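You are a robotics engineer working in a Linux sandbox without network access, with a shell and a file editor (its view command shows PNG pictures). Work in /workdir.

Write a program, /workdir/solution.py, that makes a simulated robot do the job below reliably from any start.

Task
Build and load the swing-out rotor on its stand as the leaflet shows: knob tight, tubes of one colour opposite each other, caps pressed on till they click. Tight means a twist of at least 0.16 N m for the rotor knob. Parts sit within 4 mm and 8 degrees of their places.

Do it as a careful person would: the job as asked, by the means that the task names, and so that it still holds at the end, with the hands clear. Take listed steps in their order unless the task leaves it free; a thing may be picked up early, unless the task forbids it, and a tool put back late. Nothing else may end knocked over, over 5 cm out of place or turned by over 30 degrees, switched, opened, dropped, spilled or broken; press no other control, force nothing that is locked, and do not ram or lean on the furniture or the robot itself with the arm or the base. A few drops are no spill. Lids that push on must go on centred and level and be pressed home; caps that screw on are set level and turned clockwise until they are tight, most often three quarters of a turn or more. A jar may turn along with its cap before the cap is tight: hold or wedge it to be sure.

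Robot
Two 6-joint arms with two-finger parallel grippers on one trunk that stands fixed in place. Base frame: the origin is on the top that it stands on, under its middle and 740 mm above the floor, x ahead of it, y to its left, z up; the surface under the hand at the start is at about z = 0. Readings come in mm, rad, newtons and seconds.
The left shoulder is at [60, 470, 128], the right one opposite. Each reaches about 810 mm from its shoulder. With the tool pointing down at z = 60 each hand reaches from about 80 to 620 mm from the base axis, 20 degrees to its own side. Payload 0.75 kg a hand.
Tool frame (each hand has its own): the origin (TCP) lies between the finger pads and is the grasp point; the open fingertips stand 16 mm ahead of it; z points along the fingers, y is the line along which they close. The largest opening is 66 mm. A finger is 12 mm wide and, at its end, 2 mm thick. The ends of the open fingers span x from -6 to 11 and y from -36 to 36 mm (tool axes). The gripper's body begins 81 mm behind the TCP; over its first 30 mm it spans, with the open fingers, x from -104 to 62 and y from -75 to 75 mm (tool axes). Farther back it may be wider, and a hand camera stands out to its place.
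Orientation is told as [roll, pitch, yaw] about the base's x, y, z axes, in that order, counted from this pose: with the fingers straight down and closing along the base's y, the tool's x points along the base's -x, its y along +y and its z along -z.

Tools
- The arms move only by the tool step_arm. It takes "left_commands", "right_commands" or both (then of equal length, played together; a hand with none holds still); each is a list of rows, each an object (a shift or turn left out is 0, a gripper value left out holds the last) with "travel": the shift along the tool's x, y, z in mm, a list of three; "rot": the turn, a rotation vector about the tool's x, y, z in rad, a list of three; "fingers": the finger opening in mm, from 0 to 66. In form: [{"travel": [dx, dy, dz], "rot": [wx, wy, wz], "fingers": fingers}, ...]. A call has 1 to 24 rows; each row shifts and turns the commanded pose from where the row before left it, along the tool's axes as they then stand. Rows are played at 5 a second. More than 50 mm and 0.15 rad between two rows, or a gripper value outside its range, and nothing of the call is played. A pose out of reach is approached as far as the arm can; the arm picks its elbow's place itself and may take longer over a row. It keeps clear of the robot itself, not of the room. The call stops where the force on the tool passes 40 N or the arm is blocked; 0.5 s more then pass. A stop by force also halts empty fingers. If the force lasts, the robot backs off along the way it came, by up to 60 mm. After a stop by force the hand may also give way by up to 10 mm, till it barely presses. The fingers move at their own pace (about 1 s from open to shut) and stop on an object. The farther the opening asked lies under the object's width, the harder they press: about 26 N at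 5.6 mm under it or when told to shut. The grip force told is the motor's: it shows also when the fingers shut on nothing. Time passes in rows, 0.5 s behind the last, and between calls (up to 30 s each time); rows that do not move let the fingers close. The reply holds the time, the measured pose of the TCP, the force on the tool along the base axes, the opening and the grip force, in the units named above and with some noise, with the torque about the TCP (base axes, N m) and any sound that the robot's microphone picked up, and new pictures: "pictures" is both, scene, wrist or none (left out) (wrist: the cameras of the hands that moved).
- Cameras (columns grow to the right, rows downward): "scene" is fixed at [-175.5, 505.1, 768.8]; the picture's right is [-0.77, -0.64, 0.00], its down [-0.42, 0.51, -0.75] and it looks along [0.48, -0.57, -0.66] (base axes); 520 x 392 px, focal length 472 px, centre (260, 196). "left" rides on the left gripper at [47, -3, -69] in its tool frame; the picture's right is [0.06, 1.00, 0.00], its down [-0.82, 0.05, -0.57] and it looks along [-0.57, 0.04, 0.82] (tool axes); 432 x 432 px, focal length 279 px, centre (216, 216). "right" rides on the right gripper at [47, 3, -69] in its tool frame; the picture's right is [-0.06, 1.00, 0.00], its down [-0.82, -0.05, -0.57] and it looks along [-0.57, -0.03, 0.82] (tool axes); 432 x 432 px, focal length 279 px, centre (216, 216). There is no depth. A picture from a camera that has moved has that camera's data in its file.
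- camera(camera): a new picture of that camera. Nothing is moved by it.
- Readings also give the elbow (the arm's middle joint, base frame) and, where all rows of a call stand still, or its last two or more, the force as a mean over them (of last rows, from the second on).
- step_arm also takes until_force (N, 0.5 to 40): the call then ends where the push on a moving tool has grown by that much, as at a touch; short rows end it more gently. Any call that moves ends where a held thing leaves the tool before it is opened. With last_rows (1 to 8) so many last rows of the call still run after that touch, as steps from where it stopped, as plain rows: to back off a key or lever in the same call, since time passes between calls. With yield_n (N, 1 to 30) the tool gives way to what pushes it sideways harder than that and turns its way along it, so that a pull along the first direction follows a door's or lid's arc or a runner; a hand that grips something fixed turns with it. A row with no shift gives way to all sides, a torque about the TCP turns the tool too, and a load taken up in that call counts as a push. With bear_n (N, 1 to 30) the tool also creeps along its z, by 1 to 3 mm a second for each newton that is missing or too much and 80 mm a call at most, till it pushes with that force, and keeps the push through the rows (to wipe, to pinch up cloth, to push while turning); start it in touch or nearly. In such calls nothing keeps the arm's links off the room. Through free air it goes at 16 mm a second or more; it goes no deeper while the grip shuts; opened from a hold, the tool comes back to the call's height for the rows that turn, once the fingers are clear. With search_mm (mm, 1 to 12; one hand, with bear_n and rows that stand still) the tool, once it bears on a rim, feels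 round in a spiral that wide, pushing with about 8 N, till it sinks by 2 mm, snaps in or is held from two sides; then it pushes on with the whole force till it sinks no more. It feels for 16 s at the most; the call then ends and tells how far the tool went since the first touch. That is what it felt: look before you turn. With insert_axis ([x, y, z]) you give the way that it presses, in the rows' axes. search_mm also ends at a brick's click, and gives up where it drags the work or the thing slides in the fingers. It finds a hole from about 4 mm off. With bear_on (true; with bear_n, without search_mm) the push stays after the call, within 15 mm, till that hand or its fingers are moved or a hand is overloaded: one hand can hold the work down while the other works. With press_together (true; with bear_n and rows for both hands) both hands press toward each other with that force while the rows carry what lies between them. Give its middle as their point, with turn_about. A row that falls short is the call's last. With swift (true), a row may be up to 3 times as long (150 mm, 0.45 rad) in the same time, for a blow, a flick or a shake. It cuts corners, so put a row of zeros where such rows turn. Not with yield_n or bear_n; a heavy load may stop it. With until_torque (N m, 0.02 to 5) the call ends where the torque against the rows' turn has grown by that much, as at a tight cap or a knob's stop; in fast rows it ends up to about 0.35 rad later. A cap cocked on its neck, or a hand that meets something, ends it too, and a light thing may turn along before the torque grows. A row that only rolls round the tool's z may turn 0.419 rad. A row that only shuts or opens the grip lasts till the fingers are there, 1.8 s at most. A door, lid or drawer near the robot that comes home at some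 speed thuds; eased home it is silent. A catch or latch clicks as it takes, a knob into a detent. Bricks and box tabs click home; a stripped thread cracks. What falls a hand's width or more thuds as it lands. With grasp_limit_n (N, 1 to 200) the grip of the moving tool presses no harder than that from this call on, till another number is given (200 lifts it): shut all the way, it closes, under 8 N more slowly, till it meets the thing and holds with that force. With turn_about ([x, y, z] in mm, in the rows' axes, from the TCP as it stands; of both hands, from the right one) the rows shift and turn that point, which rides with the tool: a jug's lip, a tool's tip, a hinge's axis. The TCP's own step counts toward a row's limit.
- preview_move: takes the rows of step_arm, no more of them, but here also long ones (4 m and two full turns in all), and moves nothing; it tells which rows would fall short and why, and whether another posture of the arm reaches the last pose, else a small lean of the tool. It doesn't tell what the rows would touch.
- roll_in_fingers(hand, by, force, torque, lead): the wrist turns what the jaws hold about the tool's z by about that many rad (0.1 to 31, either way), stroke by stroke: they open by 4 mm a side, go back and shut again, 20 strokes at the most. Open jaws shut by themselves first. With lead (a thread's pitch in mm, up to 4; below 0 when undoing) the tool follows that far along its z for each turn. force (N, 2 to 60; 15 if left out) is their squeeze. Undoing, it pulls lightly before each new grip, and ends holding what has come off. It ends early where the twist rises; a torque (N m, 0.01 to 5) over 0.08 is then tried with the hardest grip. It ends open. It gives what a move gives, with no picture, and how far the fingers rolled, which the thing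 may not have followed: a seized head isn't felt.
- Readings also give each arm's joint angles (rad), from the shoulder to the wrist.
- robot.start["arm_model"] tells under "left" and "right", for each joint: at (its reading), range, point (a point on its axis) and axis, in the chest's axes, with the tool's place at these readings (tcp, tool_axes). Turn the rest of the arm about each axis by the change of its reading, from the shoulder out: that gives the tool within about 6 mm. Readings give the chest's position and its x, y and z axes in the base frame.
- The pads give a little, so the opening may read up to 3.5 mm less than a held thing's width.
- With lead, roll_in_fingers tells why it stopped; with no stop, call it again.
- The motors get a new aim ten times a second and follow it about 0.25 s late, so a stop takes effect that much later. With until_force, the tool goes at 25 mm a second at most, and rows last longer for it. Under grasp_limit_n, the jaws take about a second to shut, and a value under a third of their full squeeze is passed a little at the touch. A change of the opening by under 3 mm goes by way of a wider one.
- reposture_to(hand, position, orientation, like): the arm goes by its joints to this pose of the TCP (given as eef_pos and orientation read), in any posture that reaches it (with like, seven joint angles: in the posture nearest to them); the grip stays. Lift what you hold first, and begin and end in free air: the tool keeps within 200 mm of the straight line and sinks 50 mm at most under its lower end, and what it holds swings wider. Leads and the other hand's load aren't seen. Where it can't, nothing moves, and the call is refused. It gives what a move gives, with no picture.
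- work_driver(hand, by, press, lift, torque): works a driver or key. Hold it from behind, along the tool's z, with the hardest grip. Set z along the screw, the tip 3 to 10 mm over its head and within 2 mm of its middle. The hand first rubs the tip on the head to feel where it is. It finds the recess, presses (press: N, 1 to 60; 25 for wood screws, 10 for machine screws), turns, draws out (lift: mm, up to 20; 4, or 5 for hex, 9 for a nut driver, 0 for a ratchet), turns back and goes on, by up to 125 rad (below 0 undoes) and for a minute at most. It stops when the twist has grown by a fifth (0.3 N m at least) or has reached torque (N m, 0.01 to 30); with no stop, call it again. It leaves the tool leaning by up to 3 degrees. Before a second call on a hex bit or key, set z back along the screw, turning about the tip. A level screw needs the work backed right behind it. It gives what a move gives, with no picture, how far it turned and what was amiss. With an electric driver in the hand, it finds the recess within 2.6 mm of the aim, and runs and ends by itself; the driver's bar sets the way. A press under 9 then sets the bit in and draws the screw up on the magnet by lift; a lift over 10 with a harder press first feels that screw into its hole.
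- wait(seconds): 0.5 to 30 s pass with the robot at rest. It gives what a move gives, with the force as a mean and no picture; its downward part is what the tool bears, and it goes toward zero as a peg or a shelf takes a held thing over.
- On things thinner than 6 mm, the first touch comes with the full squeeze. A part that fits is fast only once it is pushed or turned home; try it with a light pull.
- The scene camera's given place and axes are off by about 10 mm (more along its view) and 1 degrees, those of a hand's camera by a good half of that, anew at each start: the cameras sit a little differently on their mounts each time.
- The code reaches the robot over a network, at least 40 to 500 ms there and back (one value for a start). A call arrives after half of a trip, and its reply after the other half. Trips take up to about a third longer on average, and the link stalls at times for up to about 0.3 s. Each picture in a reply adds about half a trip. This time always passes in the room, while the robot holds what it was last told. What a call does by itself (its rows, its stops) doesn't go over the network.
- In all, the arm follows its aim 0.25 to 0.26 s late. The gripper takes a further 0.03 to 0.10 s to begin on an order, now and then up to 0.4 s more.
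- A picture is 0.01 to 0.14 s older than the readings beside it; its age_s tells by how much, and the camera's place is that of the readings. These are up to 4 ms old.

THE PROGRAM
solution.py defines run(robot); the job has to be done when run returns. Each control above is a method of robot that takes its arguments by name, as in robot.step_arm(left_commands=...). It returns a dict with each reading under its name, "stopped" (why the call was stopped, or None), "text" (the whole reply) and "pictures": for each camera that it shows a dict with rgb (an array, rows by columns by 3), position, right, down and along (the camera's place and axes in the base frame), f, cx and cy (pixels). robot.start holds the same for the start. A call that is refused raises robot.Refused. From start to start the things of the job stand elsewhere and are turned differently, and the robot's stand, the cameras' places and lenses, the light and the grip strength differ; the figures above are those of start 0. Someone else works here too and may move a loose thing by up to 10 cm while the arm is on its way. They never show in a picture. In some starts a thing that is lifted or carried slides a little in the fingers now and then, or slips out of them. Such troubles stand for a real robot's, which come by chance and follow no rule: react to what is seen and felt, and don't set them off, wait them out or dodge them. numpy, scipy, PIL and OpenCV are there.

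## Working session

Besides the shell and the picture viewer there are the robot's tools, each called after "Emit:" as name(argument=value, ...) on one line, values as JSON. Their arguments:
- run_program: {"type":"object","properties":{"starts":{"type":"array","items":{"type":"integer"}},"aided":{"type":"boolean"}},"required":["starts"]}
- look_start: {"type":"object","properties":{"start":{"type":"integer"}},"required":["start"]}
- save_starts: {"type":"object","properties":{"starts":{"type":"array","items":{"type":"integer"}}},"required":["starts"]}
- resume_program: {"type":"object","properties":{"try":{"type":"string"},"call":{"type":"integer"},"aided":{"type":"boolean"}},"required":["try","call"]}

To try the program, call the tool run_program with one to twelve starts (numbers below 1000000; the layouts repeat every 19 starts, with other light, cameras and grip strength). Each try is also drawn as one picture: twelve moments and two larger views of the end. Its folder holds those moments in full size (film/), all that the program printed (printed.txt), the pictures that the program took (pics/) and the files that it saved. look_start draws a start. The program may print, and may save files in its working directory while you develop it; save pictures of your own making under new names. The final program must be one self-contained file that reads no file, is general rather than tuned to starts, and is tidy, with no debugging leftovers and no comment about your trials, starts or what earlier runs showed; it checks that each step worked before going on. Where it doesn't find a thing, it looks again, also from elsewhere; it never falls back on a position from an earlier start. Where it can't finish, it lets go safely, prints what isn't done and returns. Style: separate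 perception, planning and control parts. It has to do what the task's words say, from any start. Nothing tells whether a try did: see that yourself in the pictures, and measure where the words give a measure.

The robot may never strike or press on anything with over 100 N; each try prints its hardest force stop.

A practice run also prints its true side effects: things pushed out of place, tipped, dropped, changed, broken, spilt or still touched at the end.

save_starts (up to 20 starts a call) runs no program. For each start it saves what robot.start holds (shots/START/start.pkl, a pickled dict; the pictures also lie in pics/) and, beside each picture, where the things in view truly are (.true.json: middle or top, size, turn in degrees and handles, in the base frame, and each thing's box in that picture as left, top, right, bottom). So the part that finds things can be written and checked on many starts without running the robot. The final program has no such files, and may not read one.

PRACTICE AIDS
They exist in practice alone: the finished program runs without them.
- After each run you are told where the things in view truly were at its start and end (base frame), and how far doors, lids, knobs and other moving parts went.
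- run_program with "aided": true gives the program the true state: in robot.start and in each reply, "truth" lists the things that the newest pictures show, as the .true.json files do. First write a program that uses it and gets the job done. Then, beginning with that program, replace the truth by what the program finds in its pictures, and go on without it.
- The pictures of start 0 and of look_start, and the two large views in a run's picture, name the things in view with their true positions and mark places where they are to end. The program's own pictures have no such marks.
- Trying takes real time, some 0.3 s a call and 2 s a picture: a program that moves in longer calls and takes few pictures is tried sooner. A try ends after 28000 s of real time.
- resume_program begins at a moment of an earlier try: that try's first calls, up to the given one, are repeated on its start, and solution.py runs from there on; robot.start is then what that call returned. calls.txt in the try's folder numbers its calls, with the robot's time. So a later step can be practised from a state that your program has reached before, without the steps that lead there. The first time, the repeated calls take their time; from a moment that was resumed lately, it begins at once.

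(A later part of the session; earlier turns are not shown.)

View /workdir/runs/022_start85/film.png

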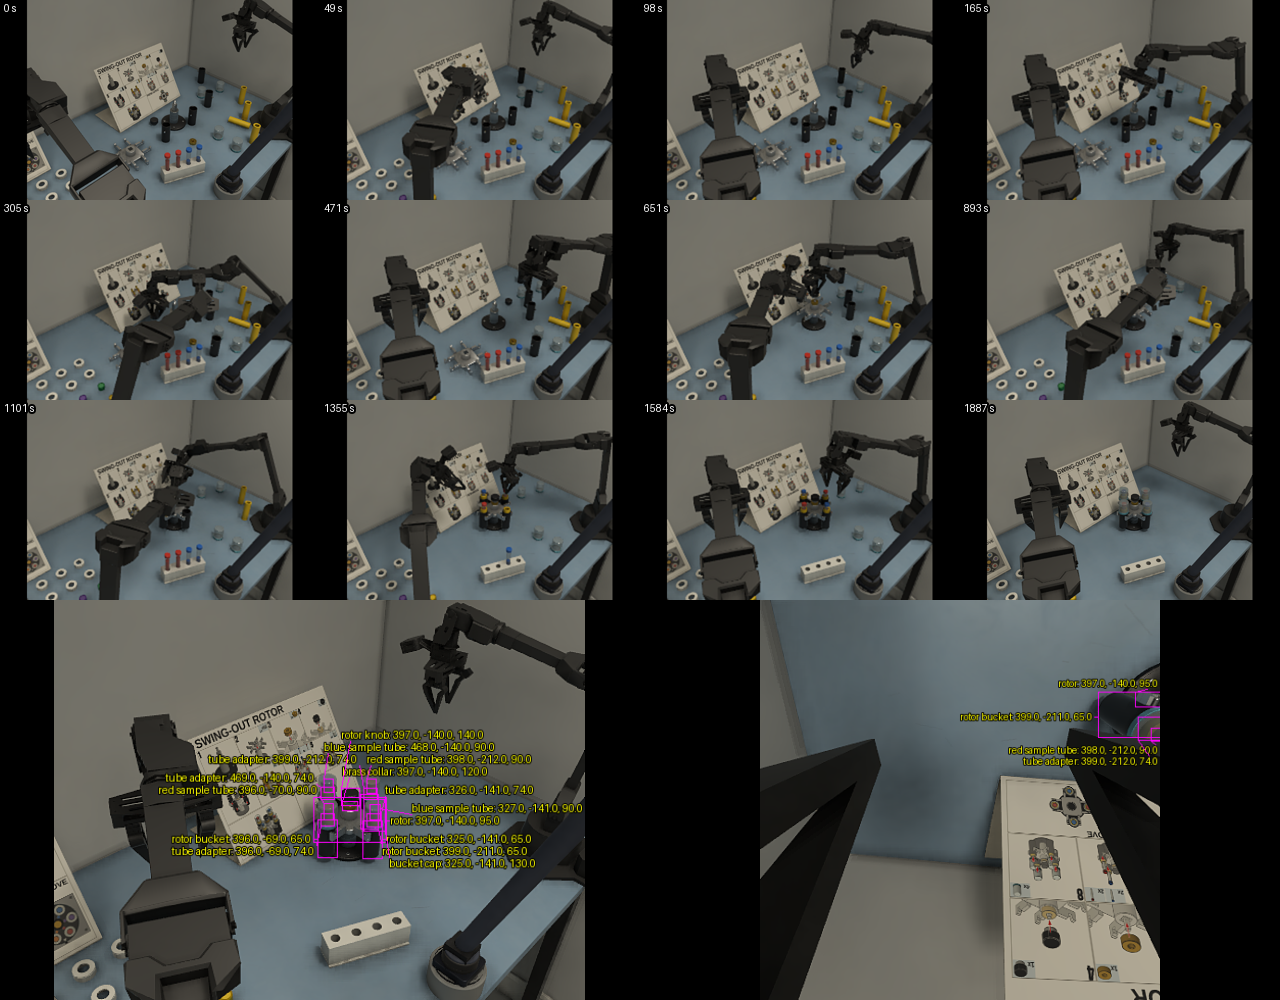

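```bash
cd /workdir && cat dev/final.py; cat dev/drops.py; cat dev/shoves.py; cat dev/sum2.py; ls runs/022_start85/film; ls runs/022_start85 | grep -v '^s0'
```

```text
exec(open('/workdir/dev/lib.py').read())
for d in [d for p in sys.argv[1:] for d in sorted(glob.glob('runs/'+p))]:
    f=open(d+'/state.pkl','rb');H={}
    try:
        while True:
            S=pickle.load(f);T=S['things'];m=sum(t[2] is not None for t in T);H[m]=T
    except Exception: pass
    if len(H)<5: continue
    g=lambda T,n:[t[1] for t in T if t[0]==n and (t[2] is not None or n=='stand')]
    st=g(T,'stand')[0];lf=[t[1] for t in T if t[0]=='leaflet'][0];print(d[5:],'stand',round(wrap(bearing(st[:,0]),math.pi/2)/DEG,1),'leaflet',round(bearing(lf[:,0])/DEG,1),'rotor',' '.join(f"{wrap(bearing(g(H[m],'rotor')[0][:,0])-bearing(st[:,0]),math.pi/2)/DEG:.1f}" for m in sorted(H) if m))
    r=g(T,'rotor')[0];o=[]
    for b in g(T,'bucket'):
        p=apply(inverse(r)@b,[0,0,68.5]);q=round(bearing(p)/(math.pi/2));p=apply(turn('z',-q*math.pi/2),p)-[71.7,0,12.9];o.append(f'({p[0]:.1f} {p[1]:.1f})')
    print('    rotor off',(r-st)[:2,3].round(1),'buckets radial/tang',*o)

# ---- deliberate drops (development only) ----
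_NAME={'rotor':ROTOR,'brass collar':COLLAR,'rotor knob':KNOB,'rotor bucket':BUCKET,'tube adapter':ADAPTER,'red sample tube':TUBES[1],'blue sample tube':TUBES[0],'bucket cap':CAP}
_D=dict(rng=None,left=None,truth={},noway=0,dropped=[])
DROP_P=0.22
_grasp=Hands.grasp
def _grasp2(s,way):
    _D['left']=None;_grasp(s,way)
    if _D['rng'] is None: _D['rng']=np.random.default_rng(int(way.arm.robot.start['pictures']['scene']['rgb'].sum()))
    if way.part.seat is None and _D['rng'].random()<DROP_P and way.part.posture=='upright': _D['left']=int(_D['rng'].integers(2,28))
Hands.grasp=_grasp2
_step=Arm._step
def _step2(s,rows,**o):
    cut=None
    if s.load and s.load.seat is None and _D['left'] is not None:
        k=_D['left'];_D['left']-=len(rows)
        if k<len(rows):
            cut=s.joints-s.command;rows=[dict(r) for r in rows[:k+3]];rows[k]['fingers']=min(s.opening+9,66.);rows=(rows+[s.STILL]*3)[:24];_D['left']=None;note('NB drop',s.load.shape.name)
    try: _step(s,rows,**o)
    finally:
        if cut is not None: s.reply=dict(s.reply,stopped='drop');s.command=s.joints-cut;s.command_known=False
        if s.reply['pictures']:
            for t in s.reply.get('truth') or []: _D['truth'][(t['name'],*np.round(np.array(t['centre'])/6))]=t
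Arm._step=_step2
_stock=Job.take_stock
def _stock2(s):
    _D['truth']={};_stock(s);T=[t for t in _D['truth'].values() if t['name'] in _NAME];out=[]
    for t in T:
        P=[p for p in s.scene.all_of(_NAME[t['name']]) if norm(p.middle-t['centre'])<13]
        bad=not P or abs(lean(P[0].pose)/DEG-t['tilt'])>12 and t['name']!='brass collar'
        if bad or t['tilt']>8: out.append(('MISS ' if bad else 'ok ')+f"{_NAME[t['name']].name[:3]}{[int(x) for x in t['centre']]}t{t['tilt']}".replace(' ',''))
    out+=[f'PHANTOM {p.shape.name} {p.middle.round()}' for p in s.scene.loose() if T and p.shape is not CAP and not any(norm(p.middle-t['centre'])<13 for t in T)]
    for o in out: note('NB',o)
Job.take_stock=_stock2
_next=Job.next_transfer
def _next2(s):
    try: return _next(s)
    except NoWay as e: print('GIVE UP',e);return None
Job.next_transfer=_next2
_work=Job.work
def _work2(s): s.MOST_TROUBLES=16;s.MOST_STEPS=100;_work(s)
Job.work=_work2

# ---- deliberate drops (development only) ----
_NAME={'rotor':ROTOR,'brass collar':COLLAR,'rotor knob':KNOB,'rotor bucket':BUCKET,'tube adapter':ADAPTER,'red sample tube':TUBES[1],'blue sample tube':TUBES[0],'bucket cap':CAP}
_D=dict(rng=None,left=None,truth={},noway=0,dropped=[])
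DROP_P=0.22
_grasp=Hands.grasp
def _grasp2(s,way):
    _D['left']=None;_grasp(s,way)
    if _D['rng'] is None: _D['rng']=np.random.default_rng(int(way.arm.robot.start['pictures']['scene']['rgb'].sum()))
    if way.part.seat is None and _D['rng'].random()<DROP_P and way.part.posture=='upright': _D['left']=int(_D['rng'].integers(2,28))
Hands.grasp=_grasp2
_step=Arm._step
def _step2(s,rows,**o):
    cut=None
    if s.load and s.load.seat is None and _D['left'] is not None:
        k=_D['left'];_D['left']-=len(rows)
        if k<len(rows):
            cut=s.joints-s.command;rows=[dict(r) for r in rows[:k+3]];rows[k]['fingers']=min(s.opening+9,66.);rows=(rows+[s.STILL]*3)[:24];_D['left']=None;note('NB drop',s.load.shape.name)
    try: _step(s,rows,**o)
    finally:
        if cut is not None: s.reply=dict(s.reply,stopped='drop');s.command=s.joints-cut;s.command_known=False
        if s.reply['pictures']:
            for t in s.reply.get('truth') or []: _D['truth'][(t['name'],*np.round(np.array(t['centre'])/6))]=t
Arm._step=_step2
_stock=Job.take_stock
def _stock2(s):
    _D['truth']={};_stock(s);T=[t for t in _D['truth'].values() if t['name'] in _NAME];out=[]
    for t in T:
        P=[p for p in s.scene.all_of(_NAME[t['name']]) if norm(p.middle-t['centre'])<13]
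        bad=not P or abs(lean(P[0].pose)/DEG-t['tilt'])>12 and t['name']!='brass collar'
        if bad or t['tilt']>8: out.append(('MISS ' if bad else 'ok ')+f"{_NAME[t['name']].name[:3]}{[int(x) for x in t['centre']]}t{t['tilt']}".replace(' ',''))
    out+=[f'PHANTOM {p.shape.name} {p.middle.round()}' for p in s.scene.loose() if T and p.shape is not CAP and not any(norm(p.middle-t['centre'])<13 for t in T)]
    for o in out: note('NB',o)
Job.take_stock=_stock2
_next=Job.next_transfer
def _next2(s):
    try: return _next(s)
    except NoWay as e: print('GIVE UP',e);return None
Job.next_transfer=_next2
_work=Job.work
def _work2(s): s.MOST_TROUBLES=16;s.MOST_STEPS=100;_work(s)
Job.work=_work2
DROP_P=0.16
_pn=Planner.next_transfer
def _pn2(s,places):
    for p in s.scene.loose(*[q.shape for q in places]):
        if p.posture=='lying' and _D['dropped'].count(p.shape)<1 and len(_D['dropped'])<2:
            _D['dropped'].append(p.shape);w=s.tug(p)
            if w: return w
    return _pn(s,places)
Planner.next_transfer=_pn2
import sys,glob,re
for d in sorted(glob.glob(f'/workdir/runs/{sys.argv[1]}')):
    out=[];n='';seen=set()
    for l in open(d+'/printed.txt'):
        l=l.rstrip();m=re.match(r'\[(\d+) \d+s\] (.*)',l)
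        if m:
            n,t=m.groups()
            if t.startswith('TAKE'):
                z=float(t.split()[-1][:-1]);ln=int(re.search(r'lean (\d+)',t).group(1));out.append(t.split()[1][:2]+('/' if ln>20 else '')+('*' if z<19.5 or abs(z-22)<.01 else ''))
            elif t.startswith('NB drop'): out.append('DROP')
            elif t.startswith('NB') and t not in seen: seen.add(t);out.append(f'[{n} {t[3:]}]')
            elif t.startswith('missing'): out.append('m')
            elif re.match(r' ?(BLOCKED|no way)',t): out.append(t.strip()[0])
        elif '!!' in l:
            if re.search('force|blocked|reach',l): out.append('<'+re.sub(r'stopped in row \d+ |step_arm |[\[\]\'"]','',l.strip()[3:])[:50]+'>')
        elif l.strip() and not('slipped' in l and out[-1]=='DROP'): out.append(f'{{{n} {l[:150].replace("Trouble: ","").replace("the ","")[:70 if "CRASH" not in l else 200]}}}')
    print(d.split('start')[-1],' '.join(out),'\n')
00_0s.png
01_49s.png
02_98s.png
03_165s.png
04_305s.png
05_471s.png
06_651s.png
07_893s.png
08_1101s.png
09_1355s.png
10_1584s.png
11_1887s.png
calls.txt
film
film.png
log.pkl
pics
printed.txt
solution.py
state.pkl
```

```bash
cd /workdir && cat > /tmp/k.py <<'E'
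import glob,re
for d in sorted(glob.glob('runs/0[12][0-9]_*')):
    try: L=open(d+'/printed.txt').read().split('\n')
    except: continue
    st=[l.split()[3] for l in L if re.match(r'\[\d+ \d+s\] stroke',l)]
    sp=[l.split()[3] for l in L if re.match(r'\[\d+ \d+s\]  step',l)]
    pr=[l.split()[3] for l in L if re.match(r'\[\d+ \d+s\]  press',l)]
    if sp and d>'runs/018': print(d[5:],len(st),' '.join(sp),'|',' '.join(pr))
E
python /tmp/k.py | tail -32; cat src/*.py | grep -v '#dbg$' | awk 'length>120' | wc -l; cat dev/ed.py
```

```text
018_start56 5 0.34 0.39 0.40 0.38 0.42 0.67 | 12
019_start57 5 0.37 0.38 0.42 | 
019_start58 5 0.39 0.43 | 
019_start59 5 0.39 0.33 0.36 0.33 0.73 | 
019_start60 5 0.37 0.38 0.38 0.83 | 
019_start61 5 0.28 0.35 0.43 | 12
019_start62 5 0.37 0.37 0.38 0.35 0.57 | 
019_start64 5 0.34 0.36 0.34 0.35 0.33 0.59 | 
019_start66 5 0.31 0.35 0.36 0.36 0.34 0.52 | 12 12
020_start67 5 0.40 0.38 0.44 0.34 0.61 | 
020_start69 5 0.37 0.39 0.35 0.49 | 12
020_start70 5 0.33 0.31 0.36 0.36 0.41 | 12 12 12
020_start71 5 0.31 0.34 0.43 | 12 12 17 22 12 17 22 12 17 22 12
020_start72 5 0.31 0.38 0.35 0.41 | 12 12
020_start73 5 0.32 0.38 0.38 0.38 0.40 0.39 0.50 | 
021_start76 5 0.33 0.35 0.41 | 
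021_start77 5 0.39 0.34 0.34 0.35 0.60 | 12 12 12
021_start78 5 0.37 0.36 0.39 0.34 0.61 | 
021_start79 5 0.37 0.40 0.38 0.51 | 12 12
021_start80 5 0.27 0.40 0.36 0.38 0.39 0.47 | 
021_start81 5 0.37 0.37 0.40 0.59 | 12 12
021_start82 5 0.32 0.35 0.37 0.38 0.34 0.43 | 
022_start83 5 0.31 0.36 0.36 0.39 0.81 | 12
022_start84 5 0.25 0.37 0.41 | 12
022_start85 5 0.35 0.38 0.41 0.43 0.62 | 12
022_start86 5 0.29 0.37 0.41 0.38 0.56 | 12 12 12 12
022_start87 5 0.35 0.36 0.40 0.39 0.62 | 12 12
022_start88 5 0.39 0.36 0.36 0.41 | 12
022_start89 5 0.26 0.35 0.34 0.40 0.37 0.55 | 12
022_start90 5 0.38 0.42 | 12
022_start91 5 0.25 0.39 0.41 0.40 0.38 0.62 | 12
022_start92 5 0.40 0.42 0.41 0.89 | 12
52
def sub(f,*pairs):
    import glob
    f=glob.glob(f'/workdir/src/{f}*')[0] if f.isdigit() else f
    s=open(f).read()
    for a,b in zip(pairs[::2],pairs[1::2]):
        assert a in s,(f,a);s=s.replace(a,b)
    open(f,'w').write(s)
def between(f,a,b,new):
    import glob
    f=glob.glob(f'/workdir/src/{f}*')[0] if f.isdigit() else f
    s=open(f).read();i=s.index(a);j=s.index(b,i+1) if b else len(s)
    open(f,'w').write(s[:i]+new+s[j:])
```

```bash
cd /workdir && for f in src/*.py; do grep -v '#dbg$' $f | awk -v f=$f 'length>120 {print substr(f,5,2) ": " $0}'; done; python - <<'E'
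import re,subprocess
s=''.join(l for f in sorted(__import__('glob').glob('/workdir/src/*.py')) for l in open(f) if not l.rstrip().endswith('#dbg'))
names=set(re.findall(r'def (\w+)',s))|set(re.findall(r'class (\w+)',s))|set(re.findall(r'^\s*([A-Z_]{3,}) =',s,re.M))|set(re.findall(r'self\.(\w+) =',s))
print('used once:',[n for n in names if len(re.findall(r'\b'+n+r'\b',s))<2])
E
```

```text
20:             solids += [Block((40, inner, 0), (83.5, outer, 10), quarter), Block((40, inner, 10), (65, outer, 20), quarter),
20:             own += [line((83.5, y, 0), (83.5, y, 20)) for y in (inner, outer)] + [line((83.5, inner, 0), (83.5, outer, 0))]
20:     return Shape(colour + " tube", 2, 10.5, 120, solids, [ring(10.6, 120, 20), ring(10.6, 109.6, 20), ring(7, filled_to, 8)],
20: CAP = Shape("cap", 4, 22, 55, [Drum(21.3, 6.5, 54), Drum(22.3, 0, 6.5)], [ring(20.6, 54.4), ring(21.6, 6.6), ring(22.3, 0)],
20:                        [Block((-1000, 440, 0), (1000, 1200, 80)), Block((-20, 520, 0), (300, 1200, 320), LEAFLET_SLANT)],
20:             return all(abs(self.pose[2, 2] - rest.pose[2, 2]) > 0.07 or self.middle[2] > rest.middle[2] + 3 for rest in rests)
25: FINGER_BALLS = np.array([(1, 1, 14, 2), (6, 1, 14, 2), (-0.5, 3, 7, 3.5), (6.5, 3, 7, 3.5), (-2, 4.5, -1, 5.5), (7, 4.5, -1, 5.5),
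25:               + [solid for base in ARM_BASES for solid in (Drum(102, 0, 22, base), Block((-260, -100, 0), (0, 100, 22), base),
25:                                                            Drum(68, 0, 160, base), Block((-260, -60, 0), (0, 60, 80), base))],
25:     links = [(tool, finger), (tool, finger * [1, -1, 1, 1]), (tool, HAND_BALLS), (fore, FOREARM_BALLS), (upper, UPPER_ARM_BALLS)]
30:     sections = [(16, -1, 8, 0, 2), (0, -7, 12, 0, 9), (-20, -16, 19, 1, 17), (-48, -28, 28, 3, 24), (-62, -28, 28, 3, 24)]
35:         if other is not part and other.shape.opaque and norm(eye + share * along - other.middle) < other.size + part.size * share:
35:     clarity = np.where((here > before) & (here >= after), 1 / (1 + (view.grain * (1 + 3 * boldness) / (here + 1e-6)) ** 2), 0)
45:                     cv2.circle(self.range, pixel.round().astype(int).tolist(), round(view.focal * radius / depth), 0, -1)
45:         rows = np.flatnonzero((depth > 40) & (depth < 700) & (np.abs(pixels - view.centre).max(axis=1) < 1.1 * view.centre[0]))
45:     return fit_part(part, views, others, [4, 4, 3, 0.07, 0.07, 0.1] if part.perched else spread, shift(*part.middle), slack)
45:         spun = max(spins, key=lambda pose: pin_evidence(Part(shape, pose), views, others) + 2 * pose[:, 0] @ fit.pose[:, 0])
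45:         retries = [fit_resting(Part(shape, shift(*aside) @ fit.pose), views, known, 3, level) for aside in ring(4, 0, 5)[:, :3]]
45:     guesses = [climb(poses, scores * (norm(middles - middles[index]) < 25)) for index in peaks(shape, poses, 2 * scores, 6)]
45:     return sorted((sighting for sighting in sightings if sighting.support > FAINT), key=lambda sighting: -sighting.merit)
45:     poses = np.array([shift(*feet[0]) @ turn("z", angle * DEG) @ shift(*-hole) for angle in range(0, 180, 2) for hole in RACK_HOLES])
48:             quarter = round((bearing(seat.foot - self.stand.foot) - wrap(bearing(self.stand.pose[:, 0]), STAND.period)) / STAND.period)
48:                  for slide in (-6, -3, 0, 3, 6, 9, 12, 16) for swing in (0, -3, 3, -6, 6, -10, 10, -15, 15, -21, 21, -28, 28)]
48:         home, perched = (fit_part(Part(part.shape, guess), views, others, [2, 2, 4, 0.03, 0.03, 0.05], shift(*part.top), 5)
50:                 costs[able] += self.pose_costs(arm, shift(z=up) @ tools[able] @ shift(z=-back), opening, [part], juts) / 2
50:         return self.visit_costs(arm, part, shift(z=release) @ place.pose, grasps, hover_over(place) - release, wanted, spread)
50:             found.append(Transfer(arm, part, grasps.poses[kind, heading], place.turned(HEADINGS[spins[spin]]), costs.min(), drags[drag]))
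50:                 costs = self.leaving_costs(arm, part, grasps.aligned(place), grasps.poses, grasps.for_mounting | (place.seat is None))
50:         return replace(way, grasp=grasp, place=way.place.turned(spins[costs.argmin()])) if np.isfinite(costs).any() else None
50:         room = np.min([thing.distance(floor + [0, 0, 8]) - 110 * (thing in shunned) for thing in self.things if thing is not part], axis=0)
50:         shoulders = sorted((arm.model.chain.shoulder[:2, 3] for arm in self.arms), key=lambda point: norm(point - axis[:2]))
50:             poses += [spot @ turn("z", heading) @ level for index, spot in enumerate(self.free_spots(part, part.size, 12, shunned))
50:         return next(filter(None, (self.transfer(part, place) for place in self.resting_places(part, shunned)[:40])), None)
50:         costs = (closing @ part.pose[:3, 2] / 0.3) ** 2 + (closing[:, 2] / 0.5) ** 2 + (aside / 8) ** 2 + (short / 6) ** 2
50:             costs += self.pose_costs(arm, tools @ shift(z=-back), HANDLING[part.shape].width + SPREAD_TO_TAKE, [part]) / 2
50:             room, margin = [Block((0, -40, 0), (91, 40, 200), self.scene.stand.pose @ quarter) for quarter in QUARTERS], 14
50:         farthest_first = sorted(direct.values(), key=lambda way: -norm(way.goal[:3, 3] - way.arm.model.chain.shoulder[:3, 3]))
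50:         raise NoWay(f"the {plan[0][0].shape.name} cannot be taken to its place" if plan else f"no {places[0].shape.name} was found")
50:         choices = self.viewpoints(self.partner(arm), targets, 220, 35 * DEG, busy, [way.part, self.scene.stand], [own_eye], busy[:1])
50:             for node in sorted(self.waypoints(arm, ends, count, margin, extra), key=lambda node: length(start, node, goal)):
50:         postures = arm.model.chain.solve(shift(*aside, self.chance.uniform(0, 200, count)) @ arm.model.chain.tool(direct))
50:         costs = 4 * np.abs(np.log(away / distance)) + ((steepness - elevation) / (25 * DEG)) ** 2 + 0.3 * postures[:, 3] ** 2
60:         self.send(np.linspace(self.command, self._command_for(self.joints) + self.SOFTNESS * torques, 4)[[1, 2, 3, 3, 3]])
65:     "left": [(330, 260, 270, 0, 0, -30), (370, 200, 240, 0, 0, -90), (330, 190, 270, -45, 5, -110), (380, 130, 260, 0, 0, -175),
65:              (270, 310, 280, 0, 0, -120), (200, 220, 270, 0, 0, -175), (220, 190, 280, 0, 0, -50), (200, 90, 270, 0, 0, 10),
65:              (330, 70, 250, 0, 0, 50), (350, 60, 230, -55, 25, 50), (310, 80, 260, 0, -10, -20), (330, 60, 230, -70, 25, 0),
65:     "right": [(370, -420, 270, 0, 0, 0), (380, -390, 240, 0, 0, -55), (350, -370, 270, 0, -14, -115), (470, -450, 260, 0, 0, -150),
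65:               (380, -300, 280, 0, -3, 75), (380, -240, 270, 30, 8, 120), (300, -220, 280, 45, -8, 135), (200, -170, 270, 0, 0, 200),
65:               (360, -170, 240, 0, 0, 90), (330, -190, 270, 45, -12, 0), (350, -170, 220, 90, 22, -80), (330, -160, 270, 0, 0, -40),
65:               (280, -110, 270, 60, 0, -160), (190, -130, 280, 70, -8, -165), (90, -150, 270, 0, 0, -80), (220, -150, 270, 0, 0, 20),
65:                 arm, points, distance, elevation, [self.planner.partner(arm).balls], ignore, [view.eye for view in views])[:1]]
70:         counts = [(shape.number - len(self.scene.mounted(shape)), shape) for shapes, _, _ in LEAFLET_STEPS for shape in shapes]
used once: ['run']
```

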